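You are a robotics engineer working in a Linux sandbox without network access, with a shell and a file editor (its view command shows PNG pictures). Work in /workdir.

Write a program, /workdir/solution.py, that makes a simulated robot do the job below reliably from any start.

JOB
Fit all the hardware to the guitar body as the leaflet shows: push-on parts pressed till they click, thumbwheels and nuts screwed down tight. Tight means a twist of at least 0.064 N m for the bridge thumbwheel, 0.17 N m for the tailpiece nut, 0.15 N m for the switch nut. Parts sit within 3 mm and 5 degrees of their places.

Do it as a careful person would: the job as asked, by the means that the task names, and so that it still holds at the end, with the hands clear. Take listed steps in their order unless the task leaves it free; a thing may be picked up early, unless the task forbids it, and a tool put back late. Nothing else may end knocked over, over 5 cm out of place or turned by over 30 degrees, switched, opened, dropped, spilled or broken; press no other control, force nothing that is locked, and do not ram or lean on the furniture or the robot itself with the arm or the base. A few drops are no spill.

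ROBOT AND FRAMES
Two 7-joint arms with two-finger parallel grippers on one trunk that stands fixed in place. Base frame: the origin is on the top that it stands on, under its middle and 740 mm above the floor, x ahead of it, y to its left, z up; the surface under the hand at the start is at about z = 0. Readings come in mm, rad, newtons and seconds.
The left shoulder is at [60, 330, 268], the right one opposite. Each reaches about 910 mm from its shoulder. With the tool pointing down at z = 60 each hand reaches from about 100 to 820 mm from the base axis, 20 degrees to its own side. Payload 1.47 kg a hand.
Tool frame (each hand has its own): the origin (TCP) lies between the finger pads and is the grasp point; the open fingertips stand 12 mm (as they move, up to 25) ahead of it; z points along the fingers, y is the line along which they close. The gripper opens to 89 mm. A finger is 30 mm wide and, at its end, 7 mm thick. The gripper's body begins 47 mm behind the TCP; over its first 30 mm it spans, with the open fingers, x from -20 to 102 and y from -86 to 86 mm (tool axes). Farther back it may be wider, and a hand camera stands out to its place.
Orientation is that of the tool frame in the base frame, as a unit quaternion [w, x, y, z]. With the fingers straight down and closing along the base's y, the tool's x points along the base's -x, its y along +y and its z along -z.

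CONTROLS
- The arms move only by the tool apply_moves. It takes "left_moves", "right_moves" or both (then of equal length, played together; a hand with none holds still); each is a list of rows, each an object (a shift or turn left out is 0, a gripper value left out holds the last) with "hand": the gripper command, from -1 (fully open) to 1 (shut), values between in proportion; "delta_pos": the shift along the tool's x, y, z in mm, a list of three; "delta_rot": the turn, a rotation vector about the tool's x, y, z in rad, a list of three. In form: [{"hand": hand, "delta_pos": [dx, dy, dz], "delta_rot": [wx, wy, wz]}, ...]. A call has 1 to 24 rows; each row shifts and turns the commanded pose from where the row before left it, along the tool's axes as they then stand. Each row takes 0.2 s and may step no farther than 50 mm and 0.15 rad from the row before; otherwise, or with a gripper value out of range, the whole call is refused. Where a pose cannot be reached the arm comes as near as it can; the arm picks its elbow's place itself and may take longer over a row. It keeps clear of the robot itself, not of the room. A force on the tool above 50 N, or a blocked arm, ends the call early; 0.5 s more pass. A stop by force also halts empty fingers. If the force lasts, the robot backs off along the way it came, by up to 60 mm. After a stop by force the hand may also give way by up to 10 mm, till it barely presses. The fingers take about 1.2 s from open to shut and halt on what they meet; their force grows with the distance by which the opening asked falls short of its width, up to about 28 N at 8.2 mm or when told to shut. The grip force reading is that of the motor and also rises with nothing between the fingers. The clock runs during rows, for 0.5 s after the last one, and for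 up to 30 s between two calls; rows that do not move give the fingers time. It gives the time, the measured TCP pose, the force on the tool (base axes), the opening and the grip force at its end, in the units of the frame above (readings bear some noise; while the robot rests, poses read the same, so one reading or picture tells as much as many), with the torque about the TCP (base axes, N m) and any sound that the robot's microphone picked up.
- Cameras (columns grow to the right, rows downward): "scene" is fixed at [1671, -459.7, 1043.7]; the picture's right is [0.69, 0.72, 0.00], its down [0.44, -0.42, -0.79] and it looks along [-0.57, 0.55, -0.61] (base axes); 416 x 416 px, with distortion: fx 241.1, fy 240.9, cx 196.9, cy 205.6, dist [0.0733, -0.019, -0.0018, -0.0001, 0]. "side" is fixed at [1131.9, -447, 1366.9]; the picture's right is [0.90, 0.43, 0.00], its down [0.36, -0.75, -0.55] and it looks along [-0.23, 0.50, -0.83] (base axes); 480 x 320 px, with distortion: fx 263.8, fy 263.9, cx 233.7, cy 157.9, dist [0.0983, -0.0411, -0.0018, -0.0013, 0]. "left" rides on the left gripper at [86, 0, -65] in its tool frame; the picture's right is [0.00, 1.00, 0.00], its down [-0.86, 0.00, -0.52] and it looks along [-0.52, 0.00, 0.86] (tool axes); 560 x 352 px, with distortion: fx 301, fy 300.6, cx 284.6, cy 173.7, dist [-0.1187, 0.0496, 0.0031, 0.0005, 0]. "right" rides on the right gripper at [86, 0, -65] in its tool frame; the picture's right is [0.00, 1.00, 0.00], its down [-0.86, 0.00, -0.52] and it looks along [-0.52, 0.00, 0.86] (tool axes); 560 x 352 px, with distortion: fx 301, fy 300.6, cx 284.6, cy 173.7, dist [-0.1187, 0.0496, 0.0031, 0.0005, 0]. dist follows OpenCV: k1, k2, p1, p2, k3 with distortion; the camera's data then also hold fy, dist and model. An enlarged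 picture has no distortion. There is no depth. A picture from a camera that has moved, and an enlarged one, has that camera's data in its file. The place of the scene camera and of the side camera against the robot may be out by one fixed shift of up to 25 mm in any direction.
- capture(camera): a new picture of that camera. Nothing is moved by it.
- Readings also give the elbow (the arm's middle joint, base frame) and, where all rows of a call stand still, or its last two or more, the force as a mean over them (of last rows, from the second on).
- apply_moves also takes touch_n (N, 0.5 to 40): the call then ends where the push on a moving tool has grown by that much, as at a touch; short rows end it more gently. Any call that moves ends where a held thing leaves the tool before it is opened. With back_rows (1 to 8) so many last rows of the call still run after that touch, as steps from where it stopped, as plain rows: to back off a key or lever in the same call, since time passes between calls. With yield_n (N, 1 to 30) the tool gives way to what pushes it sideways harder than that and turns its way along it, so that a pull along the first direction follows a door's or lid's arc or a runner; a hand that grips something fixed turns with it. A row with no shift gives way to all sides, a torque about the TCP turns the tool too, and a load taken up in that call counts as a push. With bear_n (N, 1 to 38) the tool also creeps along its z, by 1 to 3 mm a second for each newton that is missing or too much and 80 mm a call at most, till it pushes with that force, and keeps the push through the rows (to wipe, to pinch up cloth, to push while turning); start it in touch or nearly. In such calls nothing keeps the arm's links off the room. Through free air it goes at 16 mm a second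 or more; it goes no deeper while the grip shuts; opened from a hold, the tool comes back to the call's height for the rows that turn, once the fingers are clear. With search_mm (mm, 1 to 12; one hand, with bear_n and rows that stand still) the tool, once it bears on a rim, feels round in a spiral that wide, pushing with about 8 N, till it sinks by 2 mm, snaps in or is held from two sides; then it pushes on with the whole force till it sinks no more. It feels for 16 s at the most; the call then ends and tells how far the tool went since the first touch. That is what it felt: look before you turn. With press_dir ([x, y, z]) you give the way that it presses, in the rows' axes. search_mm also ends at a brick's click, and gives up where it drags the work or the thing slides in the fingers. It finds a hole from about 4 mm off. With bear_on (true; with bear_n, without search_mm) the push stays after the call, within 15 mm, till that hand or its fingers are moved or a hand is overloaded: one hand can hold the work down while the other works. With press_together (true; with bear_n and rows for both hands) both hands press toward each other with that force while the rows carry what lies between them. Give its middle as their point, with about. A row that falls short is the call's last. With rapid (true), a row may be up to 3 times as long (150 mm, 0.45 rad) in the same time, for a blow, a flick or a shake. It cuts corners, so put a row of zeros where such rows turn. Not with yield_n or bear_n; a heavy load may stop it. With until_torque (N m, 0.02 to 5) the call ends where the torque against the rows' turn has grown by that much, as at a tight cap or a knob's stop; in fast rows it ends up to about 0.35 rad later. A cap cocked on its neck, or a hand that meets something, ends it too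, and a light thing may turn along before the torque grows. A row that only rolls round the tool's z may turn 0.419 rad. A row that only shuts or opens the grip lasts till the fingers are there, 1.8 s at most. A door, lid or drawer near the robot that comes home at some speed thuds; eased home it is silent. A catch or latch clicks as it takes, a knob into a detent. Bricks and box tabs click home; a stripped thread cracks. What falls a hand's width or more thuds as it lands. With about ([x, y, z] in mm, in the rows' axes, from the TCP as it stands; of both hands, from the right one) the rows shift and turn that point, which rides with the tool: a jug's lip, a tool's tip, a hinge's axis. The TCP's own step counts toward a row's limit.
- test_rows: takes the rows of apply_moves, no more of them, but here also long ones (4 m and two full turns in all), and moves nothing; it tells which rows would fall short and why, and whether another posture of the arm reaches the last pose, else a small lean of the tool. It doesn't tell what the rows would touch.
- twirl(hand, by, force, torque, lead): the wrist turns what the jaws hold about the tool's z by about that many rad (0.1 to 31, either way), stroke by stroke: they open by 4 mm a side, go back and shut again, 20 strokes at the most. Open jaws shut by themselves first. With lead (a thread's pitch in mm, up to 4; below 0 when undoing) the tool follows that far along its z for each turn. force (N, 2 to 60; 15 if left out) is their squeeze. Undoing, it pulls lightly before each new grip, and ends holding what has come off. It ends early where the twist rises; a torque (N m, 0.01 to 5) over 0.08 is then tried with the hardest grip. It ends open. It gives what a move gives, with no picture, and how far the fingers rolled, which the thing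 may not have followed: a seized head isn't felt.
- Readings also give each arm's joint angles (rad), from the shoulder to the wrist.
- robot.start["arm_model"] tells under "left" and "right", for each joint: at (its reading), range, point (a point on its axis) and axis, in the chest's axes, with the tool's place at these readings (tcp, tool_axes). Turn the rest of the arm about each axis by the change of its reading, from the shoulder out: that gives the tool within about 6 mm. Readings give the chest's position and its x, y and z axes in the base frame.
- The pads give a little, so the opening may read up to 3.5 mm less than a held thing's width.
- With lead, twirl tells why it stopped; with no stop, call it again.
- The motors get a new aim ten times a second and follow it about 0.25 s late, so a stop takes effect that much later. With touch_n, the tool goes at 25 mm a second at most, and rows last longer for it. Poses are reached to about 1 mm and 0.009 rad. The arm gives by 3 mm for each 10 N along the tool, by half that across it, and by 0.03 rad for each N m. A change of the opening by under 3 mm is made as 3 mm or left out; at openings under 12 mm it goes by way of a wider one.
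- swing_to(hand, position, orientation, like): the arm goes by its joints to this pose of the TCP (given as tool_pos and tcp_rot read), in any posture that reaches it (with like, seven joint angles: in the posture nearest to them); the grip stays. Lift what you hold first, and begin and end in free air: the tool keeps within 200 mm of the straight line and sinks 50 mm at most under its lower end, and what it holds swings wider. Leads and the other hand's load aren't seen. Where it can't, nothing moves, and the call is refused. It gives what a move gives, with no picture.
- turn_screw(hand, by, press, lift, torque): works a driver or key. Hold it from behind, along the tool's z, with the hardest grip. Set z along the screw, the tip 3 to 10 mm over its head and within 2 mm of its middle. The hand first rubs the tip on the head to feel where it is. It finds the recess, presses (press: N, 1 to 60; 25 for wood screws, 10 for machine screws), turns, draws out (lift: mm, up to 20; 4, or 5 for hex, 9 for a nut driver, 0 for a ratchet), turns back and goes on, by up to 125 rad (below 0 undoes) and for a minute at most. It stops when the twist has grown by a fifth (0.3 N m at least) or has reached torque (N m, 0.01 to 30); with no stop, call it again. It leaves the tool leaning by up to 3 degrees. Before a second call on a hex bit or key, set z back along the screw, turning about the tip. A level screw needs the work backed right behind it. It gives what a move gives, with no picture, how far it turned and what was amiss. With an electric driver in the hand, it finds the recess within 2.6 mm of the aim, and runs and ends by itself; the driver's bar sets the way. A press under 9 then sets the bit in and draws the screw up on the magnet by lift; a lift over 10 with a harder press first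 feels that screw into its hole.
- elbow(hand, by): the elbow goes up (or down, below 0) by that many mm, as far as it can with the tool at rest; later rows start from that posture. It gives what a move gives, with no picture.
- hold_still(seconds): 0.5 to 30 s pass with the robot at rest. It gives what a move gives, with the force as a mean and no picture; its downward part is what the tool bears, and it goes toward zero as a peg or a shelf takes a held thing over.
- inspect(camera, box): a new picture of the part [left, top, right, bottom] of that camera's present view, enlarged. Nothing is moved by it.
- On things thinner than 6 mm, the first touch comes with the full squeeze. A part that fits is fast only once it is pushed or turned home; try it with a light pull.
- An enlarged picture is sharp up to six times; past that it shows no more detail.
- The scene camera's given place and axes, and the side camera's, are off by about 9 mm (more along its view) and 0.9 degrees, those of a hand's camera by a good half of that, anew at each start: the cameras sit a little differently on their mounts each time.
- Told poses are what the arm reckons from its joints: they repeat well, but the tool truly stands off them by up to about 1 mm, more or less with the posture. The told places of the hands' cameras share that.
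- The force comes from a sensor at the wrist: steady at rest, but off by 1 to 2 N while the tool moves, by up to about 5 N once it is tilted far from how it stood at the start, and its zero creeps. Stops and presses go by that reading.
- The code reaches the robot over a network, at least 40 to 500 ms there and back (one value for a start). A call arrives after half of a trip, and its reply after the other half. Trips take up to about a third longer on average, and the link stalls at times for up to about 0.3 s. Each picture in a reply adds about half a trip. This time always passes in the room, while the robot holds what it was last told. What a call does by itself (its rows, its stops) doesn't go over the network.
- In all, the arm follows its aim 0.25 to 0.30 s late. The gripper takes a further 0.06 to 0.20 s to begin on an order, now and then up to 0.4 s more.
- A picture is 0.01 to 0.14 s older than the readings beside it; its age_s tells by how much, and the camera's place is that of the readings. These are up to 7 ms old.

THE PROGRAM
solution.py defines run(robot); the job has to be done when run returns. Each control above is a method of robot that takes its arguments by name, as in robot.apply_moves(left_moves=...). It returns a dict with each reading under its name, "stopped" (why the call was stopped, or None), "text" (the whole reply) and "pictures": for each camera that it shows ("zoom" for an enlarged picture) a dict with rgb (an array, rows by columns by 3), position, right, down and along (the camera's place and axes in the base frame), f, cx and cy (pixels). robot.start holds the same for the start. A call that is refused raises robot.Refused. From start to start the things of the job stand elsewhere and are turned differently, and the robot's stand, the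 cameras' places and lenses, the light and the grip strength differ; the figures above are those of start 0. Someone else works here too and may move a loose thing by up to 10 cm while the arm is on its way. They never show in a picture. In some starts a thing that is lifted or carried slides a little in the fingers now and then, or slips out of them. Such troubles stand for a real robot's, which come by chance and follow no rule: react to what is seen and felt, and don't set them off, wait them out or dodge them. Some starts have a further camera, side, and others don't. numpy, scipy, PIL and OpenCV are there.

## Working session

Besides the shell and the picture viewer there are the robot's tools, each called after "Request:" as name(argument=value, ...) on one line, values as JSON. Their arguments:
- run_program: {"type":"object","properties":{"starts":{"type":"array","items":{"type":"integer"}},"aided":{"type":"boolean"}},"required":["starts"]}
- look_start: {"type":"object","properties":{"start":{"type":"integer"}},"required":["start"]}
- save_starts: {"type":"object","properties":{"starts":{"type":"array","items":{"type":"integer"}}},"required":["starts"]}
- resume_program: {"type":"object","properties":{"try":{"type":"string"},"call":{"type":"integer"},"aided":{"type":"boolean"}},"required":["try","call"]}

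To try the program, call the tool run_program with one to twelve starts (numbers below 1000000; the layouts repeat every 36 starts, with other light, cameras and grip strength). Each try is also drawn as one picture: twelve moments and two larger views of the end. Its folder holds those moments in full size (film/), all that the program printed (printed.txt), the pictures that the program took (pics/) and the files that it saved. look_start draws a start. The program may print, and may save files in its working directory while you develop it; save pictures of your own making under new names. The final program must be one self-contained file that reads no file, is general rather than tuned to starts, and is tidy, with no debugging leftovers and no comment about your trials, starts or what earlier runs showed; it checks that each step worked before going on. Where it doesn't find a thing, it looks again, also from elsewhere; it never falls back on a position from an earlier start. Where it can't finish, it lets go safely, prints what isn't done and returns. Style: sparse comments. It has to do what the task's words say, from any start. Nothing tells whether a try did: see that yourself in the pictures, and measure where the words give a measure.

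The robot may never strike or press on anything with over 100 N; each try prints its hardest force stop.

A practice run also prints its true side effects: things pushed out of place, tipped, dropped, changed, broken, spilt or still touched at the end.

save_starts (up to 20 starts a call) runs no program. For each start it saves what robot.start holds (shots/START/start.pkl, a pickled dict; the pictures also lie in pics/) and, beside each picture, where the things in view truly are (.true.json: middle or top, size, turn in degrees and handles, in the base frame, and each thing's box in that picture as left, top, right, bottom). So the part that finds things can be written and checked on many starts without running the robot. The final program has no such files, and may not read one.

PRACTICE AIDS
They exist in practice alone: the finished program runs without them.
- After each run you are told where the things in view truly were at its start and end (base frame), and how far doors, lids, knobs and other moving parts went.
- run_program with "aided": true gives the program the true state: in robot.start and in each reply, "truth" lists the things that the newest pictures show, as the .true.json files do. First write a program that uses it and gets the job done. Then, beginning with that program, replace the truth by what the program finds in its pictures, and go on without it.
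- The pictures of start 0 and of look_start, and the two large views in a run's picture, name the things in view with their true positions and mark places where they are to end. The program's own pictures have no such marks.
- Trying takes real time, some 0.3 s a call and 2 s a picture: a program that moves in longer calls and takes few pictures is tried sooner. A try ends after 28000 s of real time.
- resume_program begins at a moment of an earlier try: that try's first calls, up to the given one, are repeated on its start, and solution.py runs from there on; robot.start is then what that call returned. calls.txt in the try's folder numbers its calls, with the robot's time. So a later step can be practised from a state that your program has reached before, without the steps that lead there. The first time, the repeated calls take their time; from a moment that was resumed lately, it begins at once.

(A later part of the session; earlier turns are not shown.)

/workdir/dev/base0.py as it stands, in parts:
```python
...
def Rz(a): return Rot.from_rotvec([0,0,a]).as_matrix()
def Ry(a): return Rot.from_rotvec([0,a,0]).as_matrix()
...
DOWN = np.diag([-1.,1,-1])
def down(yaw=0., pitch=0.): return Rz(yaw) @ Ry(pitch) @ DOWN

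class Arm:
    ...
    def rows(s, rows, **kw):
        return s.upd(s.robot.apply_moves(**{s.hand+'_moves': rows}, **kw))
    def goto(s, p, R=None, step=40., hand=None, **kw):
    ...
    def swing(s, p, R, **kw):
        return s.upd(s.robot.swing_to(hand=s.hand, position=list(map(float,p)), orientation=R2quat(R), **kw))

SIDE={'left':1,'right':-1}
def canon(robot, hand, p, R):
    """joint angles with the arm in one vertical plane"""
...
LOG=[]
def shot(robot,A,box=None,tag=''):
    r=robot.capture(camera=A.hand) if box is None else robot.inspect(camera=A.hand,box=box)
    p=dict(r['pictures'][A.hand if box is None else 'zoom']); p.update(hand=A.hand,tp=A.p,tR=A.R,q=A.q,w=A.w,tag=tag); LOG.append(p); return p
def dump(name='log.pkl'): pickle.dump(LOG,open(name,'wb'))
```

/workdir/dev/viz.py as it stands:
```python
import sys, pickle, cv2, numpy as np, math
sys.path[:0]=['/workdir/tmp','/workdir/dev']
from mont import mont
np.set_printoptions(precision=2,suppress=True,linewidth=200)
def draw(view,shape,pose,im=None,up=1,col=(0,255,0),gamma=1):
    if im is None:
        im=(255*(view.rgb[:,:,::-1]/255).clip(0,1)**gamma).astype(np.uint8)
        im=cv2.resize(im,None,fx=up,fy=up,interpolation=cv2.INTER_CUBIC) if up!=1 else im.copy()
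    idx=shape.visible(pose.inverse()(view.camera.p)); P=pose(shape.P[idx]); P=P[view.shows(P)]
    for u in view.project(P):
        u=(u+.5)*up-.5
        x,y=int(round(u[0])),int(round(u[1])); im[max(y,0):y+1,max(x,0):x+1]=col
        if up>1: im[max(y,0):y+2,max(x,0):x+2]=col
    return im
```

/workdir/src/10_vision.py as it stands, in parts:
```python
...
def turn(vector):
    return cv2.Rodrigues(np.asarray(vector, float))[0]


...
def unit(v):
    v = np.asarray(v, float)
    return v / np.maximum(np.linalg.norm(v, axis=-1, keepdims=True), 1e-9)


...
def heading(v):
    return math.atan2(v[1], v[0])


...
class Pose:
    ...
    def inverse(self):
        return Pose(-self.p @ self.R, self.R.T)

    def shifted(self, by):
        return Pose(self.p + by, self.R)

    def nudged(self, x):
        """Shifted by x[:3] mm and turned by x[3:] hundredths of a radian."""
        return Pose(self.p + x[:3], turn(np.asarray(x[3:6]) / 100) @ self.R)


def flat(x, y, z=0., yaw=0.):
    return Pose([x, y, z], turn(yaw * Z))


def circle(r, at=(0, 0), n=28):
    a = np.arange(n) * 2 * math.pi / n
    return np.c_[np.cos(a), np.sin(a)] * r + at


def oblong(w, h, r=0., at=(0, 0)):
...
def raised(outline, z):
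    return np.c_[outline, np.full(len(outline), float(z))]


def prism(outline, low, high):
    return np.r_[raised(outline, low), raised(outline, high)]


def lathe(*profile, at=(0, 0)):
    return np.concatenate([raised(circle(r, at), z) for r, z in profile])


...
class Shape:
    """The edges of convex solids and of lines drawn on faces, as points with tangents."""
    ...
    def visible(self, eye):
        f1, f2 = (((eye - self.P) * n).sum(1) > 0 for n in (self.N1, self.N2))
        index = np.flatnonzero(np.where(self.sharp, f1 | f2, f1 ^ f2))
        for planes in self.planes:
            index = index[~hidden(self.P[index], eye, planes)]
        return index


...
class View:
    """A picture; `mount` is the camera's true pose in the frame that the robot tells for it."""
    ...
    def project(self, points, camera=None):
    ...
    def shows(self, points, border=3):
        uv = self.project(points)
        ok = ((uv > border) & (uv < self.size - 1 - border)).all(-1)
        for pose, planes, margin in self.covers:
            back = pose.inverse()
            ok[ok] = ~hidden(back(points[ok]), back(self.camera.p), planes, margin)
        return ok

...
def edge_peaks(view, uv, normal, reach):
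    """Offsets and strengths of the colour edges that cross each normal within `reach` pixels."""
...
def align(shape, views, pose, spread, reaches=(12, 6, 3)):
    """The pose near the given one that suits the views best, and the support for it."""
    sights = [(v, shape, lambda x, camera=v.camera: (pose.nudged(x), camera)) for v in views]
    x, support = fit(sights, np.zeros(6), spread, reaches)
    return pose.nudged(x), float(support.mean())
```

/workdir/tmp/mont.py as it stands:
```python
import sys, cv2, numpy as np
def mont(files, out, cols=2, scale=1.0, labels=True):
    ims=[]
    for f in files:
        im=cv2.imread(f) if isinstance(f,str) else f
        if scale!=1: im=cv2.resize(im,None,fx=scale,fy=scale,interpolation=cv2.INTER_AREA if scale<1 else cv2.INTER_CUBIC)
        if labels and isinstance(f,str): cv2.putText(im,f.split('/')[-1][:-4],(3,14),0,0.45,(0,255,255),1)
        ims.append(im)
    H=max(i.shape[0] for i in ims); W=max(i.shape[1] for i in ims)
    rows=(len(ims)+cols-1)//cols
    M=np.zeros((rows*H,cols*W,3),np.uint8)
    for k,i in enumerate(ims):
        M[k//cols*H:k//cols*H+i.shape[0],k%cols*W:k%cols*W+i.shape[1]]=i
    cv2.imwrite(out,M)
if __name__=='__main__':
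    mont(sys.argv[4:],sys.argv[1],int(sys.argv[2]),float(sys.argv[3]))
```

```bash
cd /workdir; cat dev/base0.py > solution.py; cat >> solution.py <<'EOF'
np.set_printoptions(precision=3,suppress=True,linewidth=200)
FIX={'left':np.array([-2.18,0.59,12.51,-0.62,0.06,-0.76]),'right':np.array([-1.82,-0.5,2.89,0.95,0.47,0.07])}
C=np.array([[0,1,0],[-.8565,0,-.5162],[-.5162,0,.8565]]).T
def zoom(robot,A,P,mm,tag):
    Rc=A.R@C; pos=A.p+A.R@[86,0,-65]+Rc@FIX[A.hand][:3]
    d=(np.array(P)-pos)@Rc; x,y=d[:2]/d[2]; r2=x*x+y*y; s=1-.1187*r2+.0496*r2*r2
    c=np.array([284.6+301*x*s,173.7+301*y*s]); w=max(47,mm/2*300/d[2]); h=w*352/560
    shot(robot,A,[int(max(0,c[0]-w)),int(max(0,c[1]-h)),int(min(560,c[0]+w)),int(min(352,c[1]+h))],tag)
def face(A,P,dy,dist=140,pitch=0):
    az=math.atan2(P[1]-330*SIDE[A.hand],P[0]-60); Rm=down(az+np.pi+dy,pitch)
    cam=np.array(P)-Rm@[-.516,0,.857]*dist; p=cam-Rm@[86,0,-65]
    cur=math.atan2(-A.R[1,0],-A.R[0,0]); 
    if abs(((az+np.pi+dy)-cur+np.pi)%(2*np.pi)-np.pi)>2.0: A.goto([p[0],p[1],max(p[2],A.p[2])],down(az+np.pi))
    A.goto(p,Rm)
def run(robot):
    L, R = Arm(robot,'left'), Arm(robot,'right')
    for A,p in ((L,[400,400,280]),(R,[400,-400,280])):
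        q,c=canon(robot,A.hand,np.array(p),down(np.pi)); A.swing(p,down(np.pi),like=q)
    for h in (-1,-.5,0,.45,1):
        for A in (R,L):
            A.rows([{'hand':h}]); shot(robot,A,[60,170,520,350] if h<-.2 else [170,180,410,350],'finger')
    L.rows([{'hand':.45}]); R.rows([{'hand':-1}])
    L.goto([480,60,330],down(np.pi)); 
    Rm=Rz(np.pi/2)@Ry(-0.9)@DOWN
    R.goto([480,-200,300],down(np.pi/2))
    R.goto([480,-130,330],Rm); LOG.append(dict(tag='other',tp=L.p,tR=L.R)); shot(robot,R,None,'look'); zoom(robot,R,L.p+[0,0,20],170,'look')
    L.goto([480,60,330],down(np.pi/2));  LOG.append(dict(tag='other',tp=L.p,tR=L.R)); shot(robot,R,None,'look'); zoom(robot,R,L.p+[0,0,20],170,'look')
    R.goto([450,-200,250],down(np.pi/2)); R.goto([400,-400,250],down(np.pi)); L.goto([450,330,250],down(np.pi),hand=-1)
    for tag,P,mm in [('nut',(420,266,16),50),('washer',(520,255,19),65),('wheel',(520,315,12),45),('holder',(575,315,12),45),('knob',(398,461,9),55),('tone',(609,474,9),55),('tail',(438,377,15),150),('bridge',(337,301,7),130),('tip',(449,462,6),40),('snut',(505,470,5),50)]:
        for dy in (-1.6,0,1.6):
            face(L,P,dy,150); zoom(robot,L,P,mm,tag)
    L.goto([400,400,250],down(np.pi))
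    G=lambda u,v,z: Rz(np.radians(92.66))@[u,v+1.2,z]+[539,-35,0]
    for tag,P,mm in [('black',(659,-312,22),130),('cream',(613,-411,22),130),('ring',(512,-319,12),160),('guard',(417,-359,20),220),('stud',G(-126,41,52),55),('post',G(-77,37,52),55),('pot',G(-101,-87,50),45),('peg',G(10,-79,50),45),('switch',G(128,91,55),60)]:
        for dy in (-1.6,0,1.6):
            face(R,P,dy,170); zoom(robot,R,P,mm,tag)
    dump()
EOF
```

```text
(no output)
```

Request:
run_program(starts=[0])

```text
start 0: the program ran to its end; ended at 282 s after 167 calls; force stops 0; side effects: none; picture: runs/009_start0/film.png
truly, at the start (base frame, mm): guitar body middle [539.0, -35.0, 35.0], turned 93.0 degrees; saddle bridge middle [337.0, 301.0, 7.0], turned -180.0 degrees; tailpiece middle [438.0, 377.0, 15.0], turned 90.0 degrees; switch washer middle [520.0, 255.0, 19.0], turned 90.0 degrees; black pickup middle [659.0, -312.0, 22.0], turned -19.0 degrees; pickup ring middle [512.0, -319.0, 12.0], turned 87.0 degrees; cream pickup middle [613.0, -411.0, 22.0], turned 82.0 degrees; pickup ring middle [498.0, -441.0, 12.0], turned -167.0 degrees; bridge thumbwheel middle [520.0, 315.0, 12.0], turned 90.0 degrees; tailpiece nut middle [420.0, 266.0, 16.0], turned 131.0 degrees; bridge thumbwheel middle [534.0, 379.0, 12.0], turned 34.0 degrees; tailpiece nut middle [463.0, 264.0, 16.0], turned -104.0 degrees; volume knob middle [583.0, 264.0, 17.0], turned -42.0 degrees; volume knob middle [398.0, 461.0, 9.0], turned 62.0 degrees; tone knob middle [616.0, 346.0, 17.0], turned -65.0 degrees; tone knob middle [609.0, 474.0, 9.0], turned -96.0 degrees
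truly, at the end (base frame, mm): guitar body middle [539.0, -35.0, 35.0], turned 93.0 degrees; saddle bridge middle [337.0, 301.0, 7.0], turned -180.0 degrees; tailpiece middle [438.0, 377.0, 15.0], turned 90.0 degrees; switch washer middle [520.0, 255.0, 19.0], turned 90.0 degrees; black pickup middle [659.0, -312.0, 22.0], turned -19.0 degrees; pickup ring middle [512.0, -319.0, 12.0], turned 87.0 degrees; cream pickup middle [613.0, -411.0, 22.0], turned 82.0 degrees; pickup ring middle [498.0, -441.0, 12.0], turned -167.0 degrees; bridge thumbwheel middle [461.0, 325.0, 12.0], turned 88.0 degrees; tailpiece nut middle [420.0, 266.0, 16.0], turned 131.0 degrees; bridge thumbwheel middle [534.0, 379.0, 12.0], turned 34.0 degrees; tailpiece nut middle [463.0, 264.0, 16.0], turned -104.0 degrees; volume knob middle [583.0, 264.0, 17.0], turned -42.0 degrees; volume knob middle [398.0, 461.0, 9.0], turned 62.0 degrees; tone knob middle [616.0, 346.0, 17.0], turned -65.0 degrees; tone knob middle [609.0, 474.0, 9.0], turned -96.0 degrees
```

```bash
cd /workdir; python3 - <<'EOF'
import sys; sys.path[:0]=['dev','tmp']
from viz import *
L=pickle.load(open('runs/009_start0/log.pkl','rb'))
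g=lambda p,ga=.6:(255*(p['rgb'][:,:,::-1]/255.)**ga).astype(np.uint8)
F=[p for p in L if p['tag']=='finger']; print([(p['hand'],p['w']) for p in F])
mont([g(p,.5) for p in (F[0],F[6],F[8])]+[g(p,.5) for p in L if p['tag']=='look'][1::2]+[g(F[7],.5)],'tmp/a.png',3)
mont([g(p,.7) for p in L if p['tag'] in 'nut washer wheel holder knob tone tail bridge tip snut'.split()],'tmp/b.png',6,.6)
EOF
```

```text
[('right', 88.9), ('left', 88.9), ('right', 66.9), ('left', 66.9), ('right', 44.9), ('left', 44.9), ('right', 24.0), ('left', 24.0), ('right', 0.0), ('left', 0.0)]
```

View /workdir/tmp/a.png

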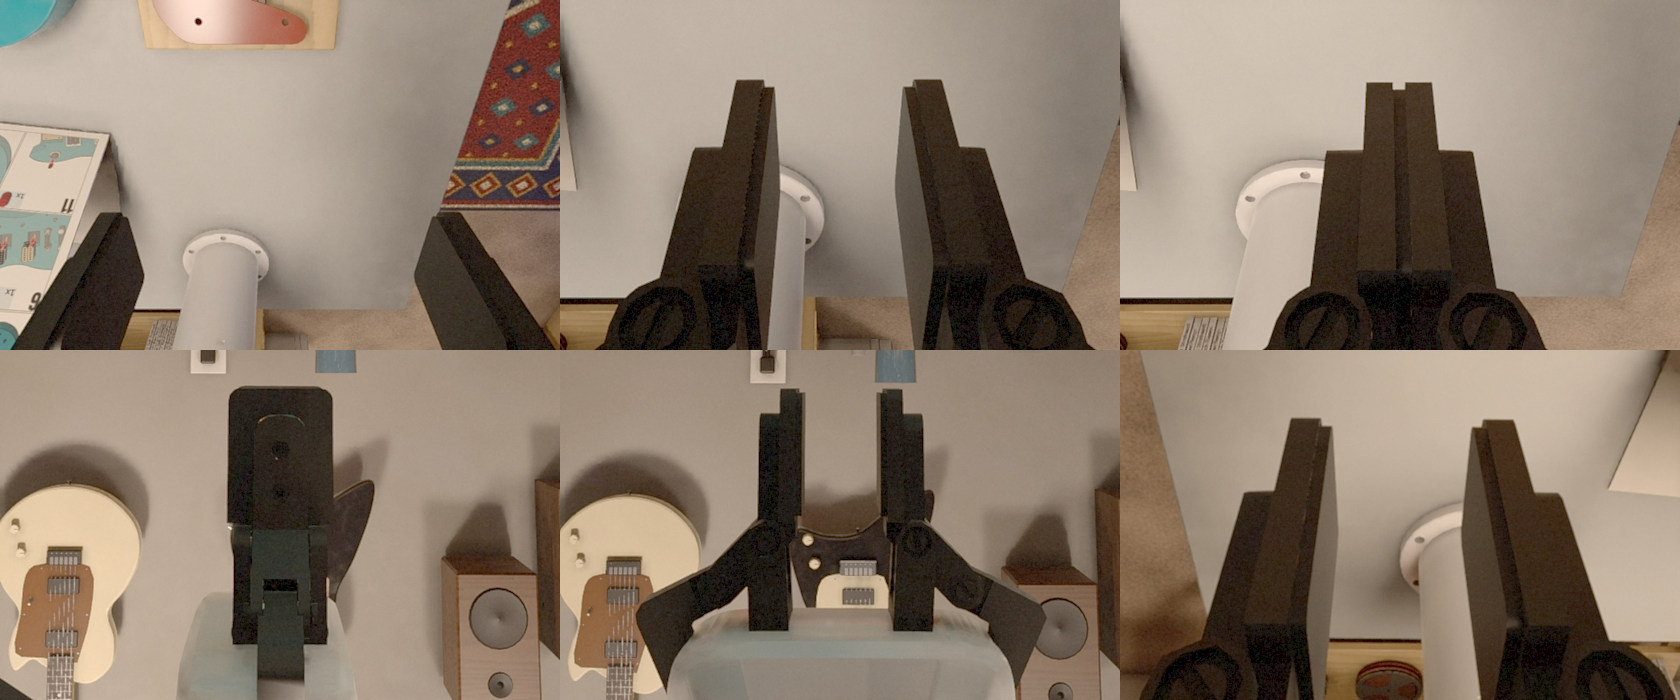

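View /workdir/tmp/b.png

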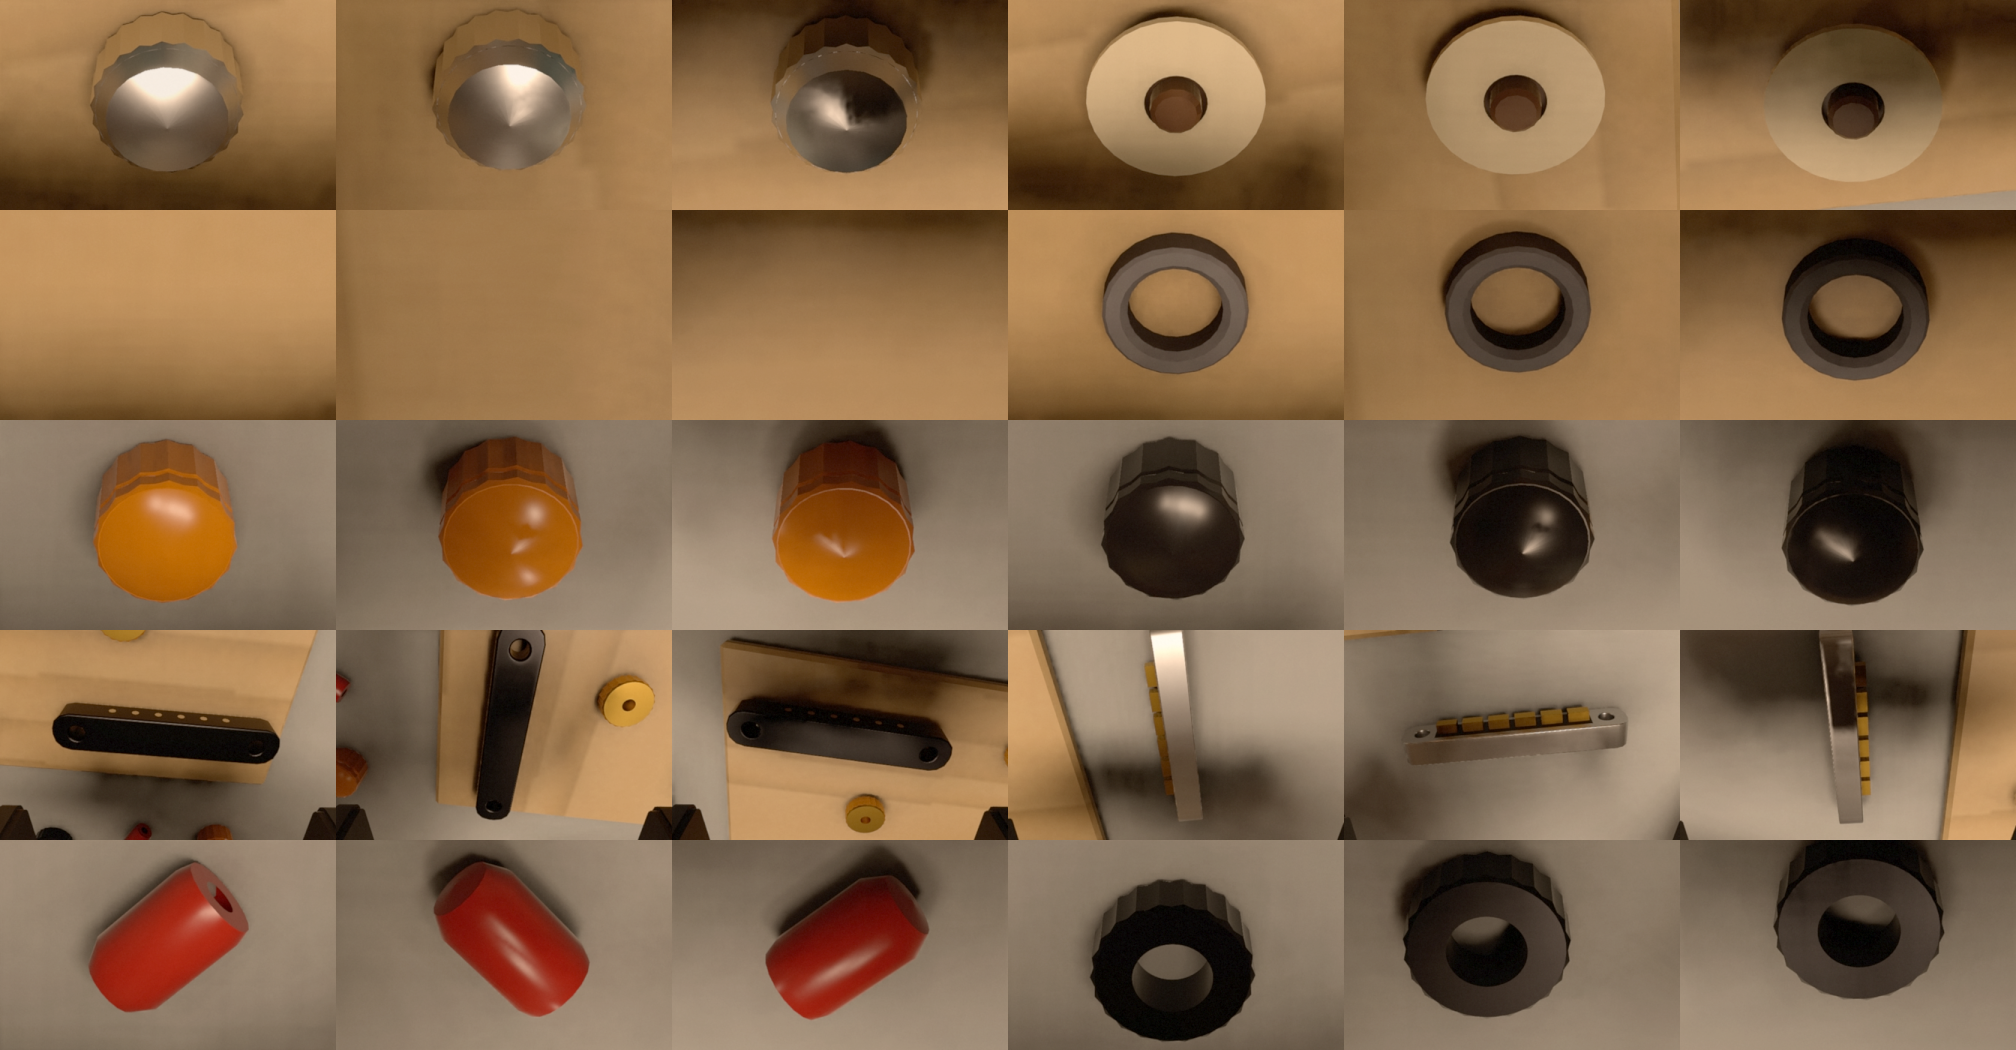

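```bash
cd /workdir; python3 - <<'EOF'
import sys; sys.path[:0]=['dev','tmp']
from viz import *
L=pickle.load(open('runs/009_start0/log.pkl','rb'))
g=lambda p,ga=.6:(255*(p['rgb'][:,:,::-1]/255.)**ga).astype(np.uint8)
mont([g(p,.7) for p in L if p['tag'] in 'black cream ring guard stud post pot peg switch'.split()],'tmp/b.png',6,.6)
EOF
```

```text
(no output)
```

View /workdir/tmp/b.png

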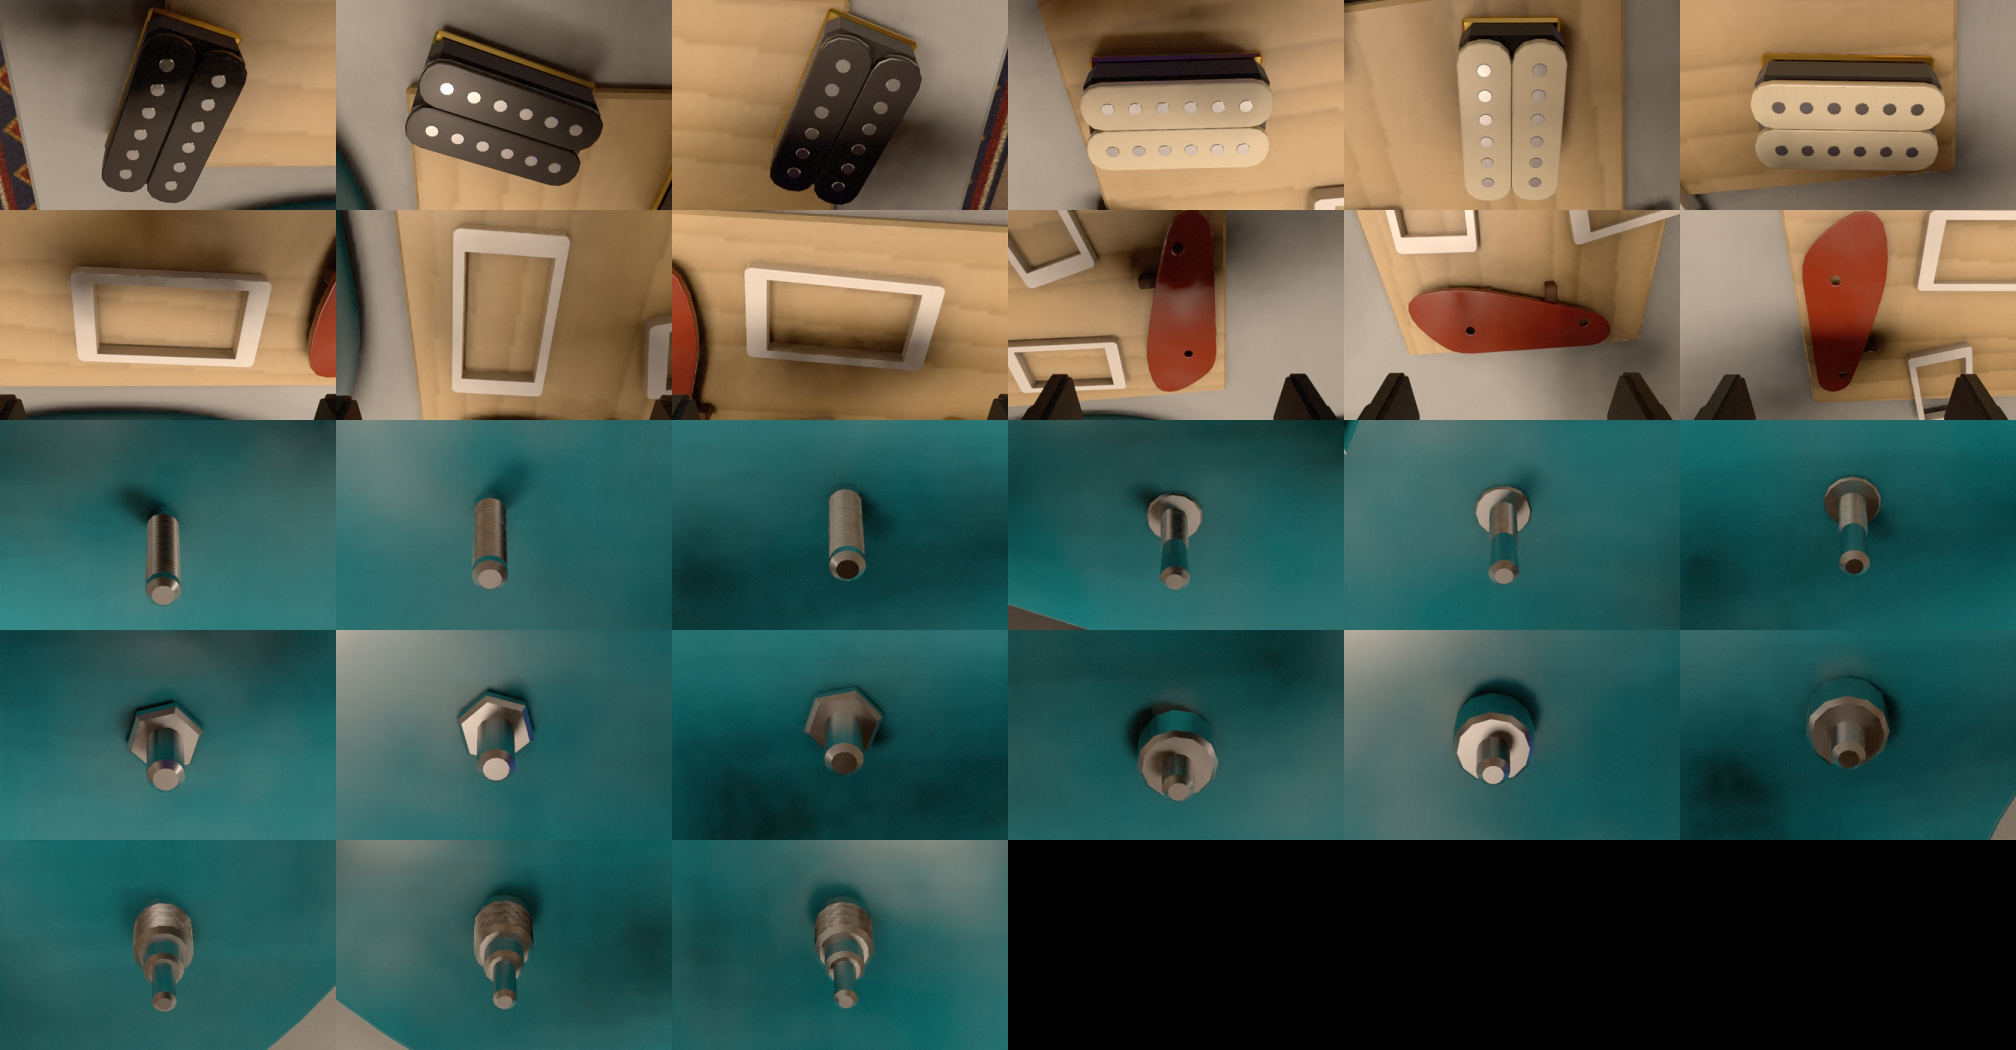

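```bash
cd /workdir; cat > dev/pfit.py <<'EOF'
import sys; sys.path[:0]=['/workdir/dev','/workdir/tmp']
exec(open('/workdir/src/10_vision.py').read())
from viz import *
def pfit(build,par,views,poses,fixed=(),reaches=(10,6,4,3,3),dev=.3,sig=1.5,posefree=(3,3,1,0,0,0),own=None):
    """poses: list of Pose; own[i]: pose index of view i. Joint fit of shape parameters, poses, small per-view shifts"""
    names=[k for k in par if k not in fixed]; n=len(names); own=own or [0]*len(views); m=len(poses)
    x=np.r_[[par[k] for k in names],np.zeros(6*m+3*len(views))]; x0=x.copy()
    s=np.r_[np.full(n,sig),np.tile(np.maximum(posefree,1e-4),m),np.full(3*len(views),dev)]
    B=lambda x: build(type('P',(),{**par,**dict(zip(names,x[:n]))}))
    pose=lambda x,i: poses[own[i]].nudged(x[n+6*own[i]:][:6]).shifted(x[n+6*m+3*i:][:3])
    from scipy.spatial import cKDTree
    for reach in reaches:
        S=B(x); dP=[]
        for k in range(n):
            S2=B(x+.02*(np.arange(len(x))==k)); j=cKDTree(np.c_[S2.P,abs(S2.T)*2]).query(np.c_[S.P,abs(S.T)*2])[1]
            d=S2.P[j]-S.P; d-=S.T*(d*S.T).sum(1)[:,None]; d[np.linalg.norm(d,axis=1)>.1]=0; dP.append(d/.02)
        H=np.diag(1/s**2); g=-(x-x0)/s**2; sup=[]
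        for i,v in enumerate(views):
            T=pose(x,i); idx=S.visible(T.inverse()(v.camera.p)); idx=idx[v.shows(T(S.P[idx]))]; P=S.P[idx]
            if len(P)<3: sup.append(0); continue
            uv=v.project(T(P)); nr=unit(v.project(T(P+.1*S.T[idx]))-uv)[:,::-1]*[1,-1]
            o,st=edge_peaks(v,uv,nr,reach); w=st*np.exp(-.5*(o/(reach/2))**2); k=w.argmax(1); r=o[np.arange(len(k)),k]; w=w.max(1); sup.append(w.mean()); w=S.weight[idx]*w/(w+.2)/(1+(r/(reach/3))**2)
            J=np.zeros((len(r),len(x)))
            for k in range(n): J[:,k]=((v.project(T(P+.01*dP[k][idx]))-uv)*nr).sum(1)/.01
            for k in list(range(n+6*own[i],n+6*own[i]+6))+list(range(n+6*m+3*i,n+6*m+3*i+3)):
                J[:,k]=((v.project(pose(x+.01*(np.arange(len(x))==k),i)(P))-uv)*nr).sum(1)/.01
            H+=J.T@(w[:,None]*J); g+=J.T@(w*r)
        x+=np.linalg.solve(H,g)
    out={**par,**dict(zip(names,x[:n].round(2).tolist()))}
    return out,B(x),[pose(x,i) for i in range(len(views))],[poses[j].nudged(x[n+6*j:][:6]) for j in range(m)],np.array(sup)
def coarse(shape,views,pose,rng=4,st=.5):
    out=[]
    for v in views:
        out.append(align(shape,[v],pose,[3,3,0,0,0,0],(40,25,12,6))[0])
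    return out
FIX={'left':np.array([-2.18,0.59,12.51,-0.62,0.06,-0.76]),'right':np.array([-1.82,-0.5,2.89,0.95,0.47,0.07])}
def views(run,tag): return [View(p,Pose().nudged(FIX[p['hand']])) for p in pickle.load(open(f'/workdir/runs/{run}/log.pkl','rb')) if p['tag']==tag]
EOF
cat > tmp/pm.py <<'EOF'
import sys; sys.path[:0]=['dev']
from pfit import *
R9='009_start0'; ims=[]
def go(tag,build,par,pose,fixed=(),free=(3,3,1,0,0,0),V=None,re=(25,15,10,6,4,3,3)):
    V=V or views(R9,tag)
    pose,_=align(build(type('P',(),par)),V,pose,free,(40,25,12))
    out,S,ps,P,sup=pfit(build,par,V,[pose],fixed,posefree=free,reaches=re,dev=.4)
    print(tag,out,P[0].p,round(math.degrees(heading(P[0].R[:,0])),1),sup,[ (p.p-P[0].p).round(1).tolist() for p in ps])
    ims.extend(draw(v,S,p,gamma=.7) for v,p in list(zip(V,ps))[:2]); return P[0]
d=math.radians
go('nut',lambda p:Shape([lathe((p.r,0),(p.r,p.h1),(p.r2,p.h2))],step=.7),dict(r=11.1,h1=12,r2=8.8,h2=15),flat(420,266,8))
go('washer',lambda p:Shape([lathe((p.r,0),(p.r,2))],[raised(circle(p.ri),2)],step=.7),dict(r=17.5,ri=6.3),flat(520,255,18))
go('holder',lambda p:Shape([lathe((p.r,0),(p.r,p.h))],[raised(circle(p.ri),p.h)],step=.7),dict(r=9.3,ri=7,h=5),flat(575,315,8))
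go('knob',lambda p:Shape([lathe((p.r,0),(p.r,p.h1))],[raised(circle(p.r2),p.h2)],step=.7),dict(r=11.1,h1=14,r2=10.5,h2=18),flat(398,461,0))
go('tone',lambda p:Shape([lathe((p.r,0),(p.r,p.h))],step=.7),dict(r=11.1,h=18),flat(609,474,0))
go('snut',lambda p:Shape([lathe((p.r,0),(p.r,p.h))],[raised(circle(p.ri),p.h)],step=.7),dict(r=12.2,ri=6.2,h=9),flat(502,470,0))
go('tip',lambda p:Shape([lathe((p.r0,-p.l),(p.r,p.c0-p.l),(p.r,p.l-p.c1),(p.r1,p.l))],[raised(circle(p.ri)[::-1],-p.l)],step=.7),dict(r0=5.3,l=10,c0=1.5,r=6,c1=2.5,r1=4.2,ri=2.1),flat(449,462,6,d(64))@Pose(R=turn(Y*math.pi/2)),free=(3,3,1,0,0,20))
go('tail',lambda p:Shape([prism(oblong(p.l,p.w,p.r),0,p.h)],[raised(circle(p.ri,(s*p.s,0)),p.h) for s in(1,-1)]),dict(l=104,w=19,r=8,h=13,ri=3.7,s=41),flat(438,377,8),free=(3,3,1,0,0,3))
go('bridge',lambda p:Shape([prism(oblong(p.l,p.w,p.r),0,p.h),prism(oblong(p.sl,p.sw),p.h,p.sh)],[raised(circle(p.ri,(s*p.s,0)),p.h) for s in(1,-1)]),dict(l=90,w=14,r=6,h=10,ri=2.9,s=37,sl=60,sw=7,sh=15),flat(330,301,7,d(90))@Pose(R=turn(X*math.pi/2)),free=(3,3,1,0,0,3),re=(12,10,6,4,3))
pk=lambda p:Shape([prism(oblong(p.bl,p.bw),0,p.bh)]+[prism(oblong(p.l,p.w,p.w/2-.3,(0,s*p.o)),p.h-2,p.h) for s in (1,-1)],[raised(circle(p.pr,(i*p.pp,s*p.po),12),p.h) for s in (1,-1) for i in np.arange(6)-2.5])
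for t,P in (('cream',flat(613,-411,8,d(-8))),('black',flat(659,-312,8,d(-109)))):
    go(t,pk,dict(bl=68,bw=36,bh=2,l=70,w=19,o=9.5,h=27.5,pr=2.6,pp=10.4,po=9.5),P,free=(3,3,1,0,0,3),re=(12,10,6,4,3))
go('ring',lambda p:Shape([prism(oblong(p.l,p.w,p.r),0,p.h)],[raised(oblong(p.il,p.iw),p.h)]),dict(l=92,w=50,r=3,h=8,il=71,iw=39),flat(512,-319,8,d(-3)),free=(3,3,1,0,0,3),re=(12,10,6,4,3))
mont(ims,'tmp/a.png',4,.85)
EOF
python3 tmp/pm.py
```

```text
nut {'r': 11.2, 'h1': 9.59, 'r2': 8.95, 'h2': 13.0} [420.81 264.46   8.32] -0.0 [0.63 0.58 0.63] [[0.1, 0.1, 0.4], [-0.0, 0.2, 0.2], [-0.1, -0.3, -0.3]]
washer {'r': 17.41, 'ri': 6.13} [520.9  253.6   18.63] 0.0 [0.9  0.88 0.71] [[-0.2, -0.0, 0.2], [-0.0, -0.1, 0.1], [0.2, 0.1, -0.2]]
holder {'r': 9.94, 'ri': 6.49, 'h': 4.28} [576.12 313.6    8.33] 0.0 [0.78 0.76 0.67] [[-0.2, 0.0, 0.1], [-0.1, 0.0, 0.0], [0.2, -0.0, -0.0]]
knob {'r': 11.27, 'h1': 14.38, 'r2': 10.72, 'h2': 15.2} [398.86 459.65   0.51] -0.0 [0.6  0.66 0.65] [[-0.1, 0.1, 0.9], [-0.2, 0.0, -0.2], [0.3, -0.1, -0.4]]
tone {'r': 11.12, 'h': 15.14} [610.32 472.23  -0.03] 0.0 [0.66 0.61 0.59] [[-0.2, 0.2, 0.3], [-0.2, -0.1, 0.1], [0.3, -0.2, -0.0]]
snut {'r': 11.88, 'ri': 6.05, 'h': 8.84} [505.27 472.94   0.42] -0.0 [0.52 0.51 0.63] [[0.1, -0.2, 0.9], [-0.2, 0.4, 0.2], [0.1, -0.2, -1.0]]
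tip {'r0': 5.47, 'l': 9.52, 'c0': 2.3, 'r': 6.13, 'c1': 2.17, 'r1': 4.56, 'ri': 2.38} [450.38 461.25   6.31] 64.1 [0.71 0.66 0.62] [[-0.1, -0.1, 0.2], [-0.0, -0.1, -0.0], [0.2, 0.2, -0.2]]
tail {'l': 102.29, 'w': 17.66, 'r': 7.11, 'h': 13.34, 'ri': 4.26, 's': 40.56} [439.09 376.13   7.72] -0.0 [0.78 0.8  0.69] [[-0.3, 0.3, -0.4], [0.2, -0.1, 0.9], [0.1, -0.2, -0.4]]
bridge {'l': 89.7, 'w': 13.93, 'r': 4.16, 'h': 10.48, 'ri': 3.02, 's': 37.05, 'sl': 59.63, 'sw': 6.92, 'sh': 14.83} [330.64 299.61   5.87] 90.3 [0.74 0.7  0.8 ] [[0.1, -0.0, -0.0], [0.0, 0.1, -0.0], [-0.1, -0.0, 0.0]]
cream {'bl': 67.61, 'bw': 35.55, 'bh': 4.26, 'l': 69.97, 'w': 18.45, 'o': 9.53, 'h': 27.31, 'pr': 2.5, 'pp': 9.97, 'po': 9.47} [ 612.38 -411.08    8.28] -8.0 [0.75 0.84 0.78] [[-0.4, 0.2, -0.1], [-0.0, -0.3, 0.1], [0.4, 0.1, 0.1]]
black {'bl': 68.77, 'bw': 36.53, 'bh': 6.11, 'l': 69.91, 'w': 18.95, 'o': 9.49, 'h': 27.19, 'pr': 2.62, 'pp': 9.96, 'po': 9.42} [ 658.53 -312.19    8.16] -108.9 [0.65 0.72 0.7 ] [[-0.1, 0.0, 0.0], [-0.1, -0.4, -0.3], [0.2, 0.3, 0.3]]
ring {'l': 91.48, 'w': 49.7, 'r': 3.33, 'h': 7.75, 'il': 71.38, 'iw': 39.47} [ 511.31 -319.21    8.03] -3.0 [0.9  0.91 0.88] [[-0.5, 0.3, 0.0], [0.2, -0.3, 0.1], [0.3, 0.1, -0.1]]
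```

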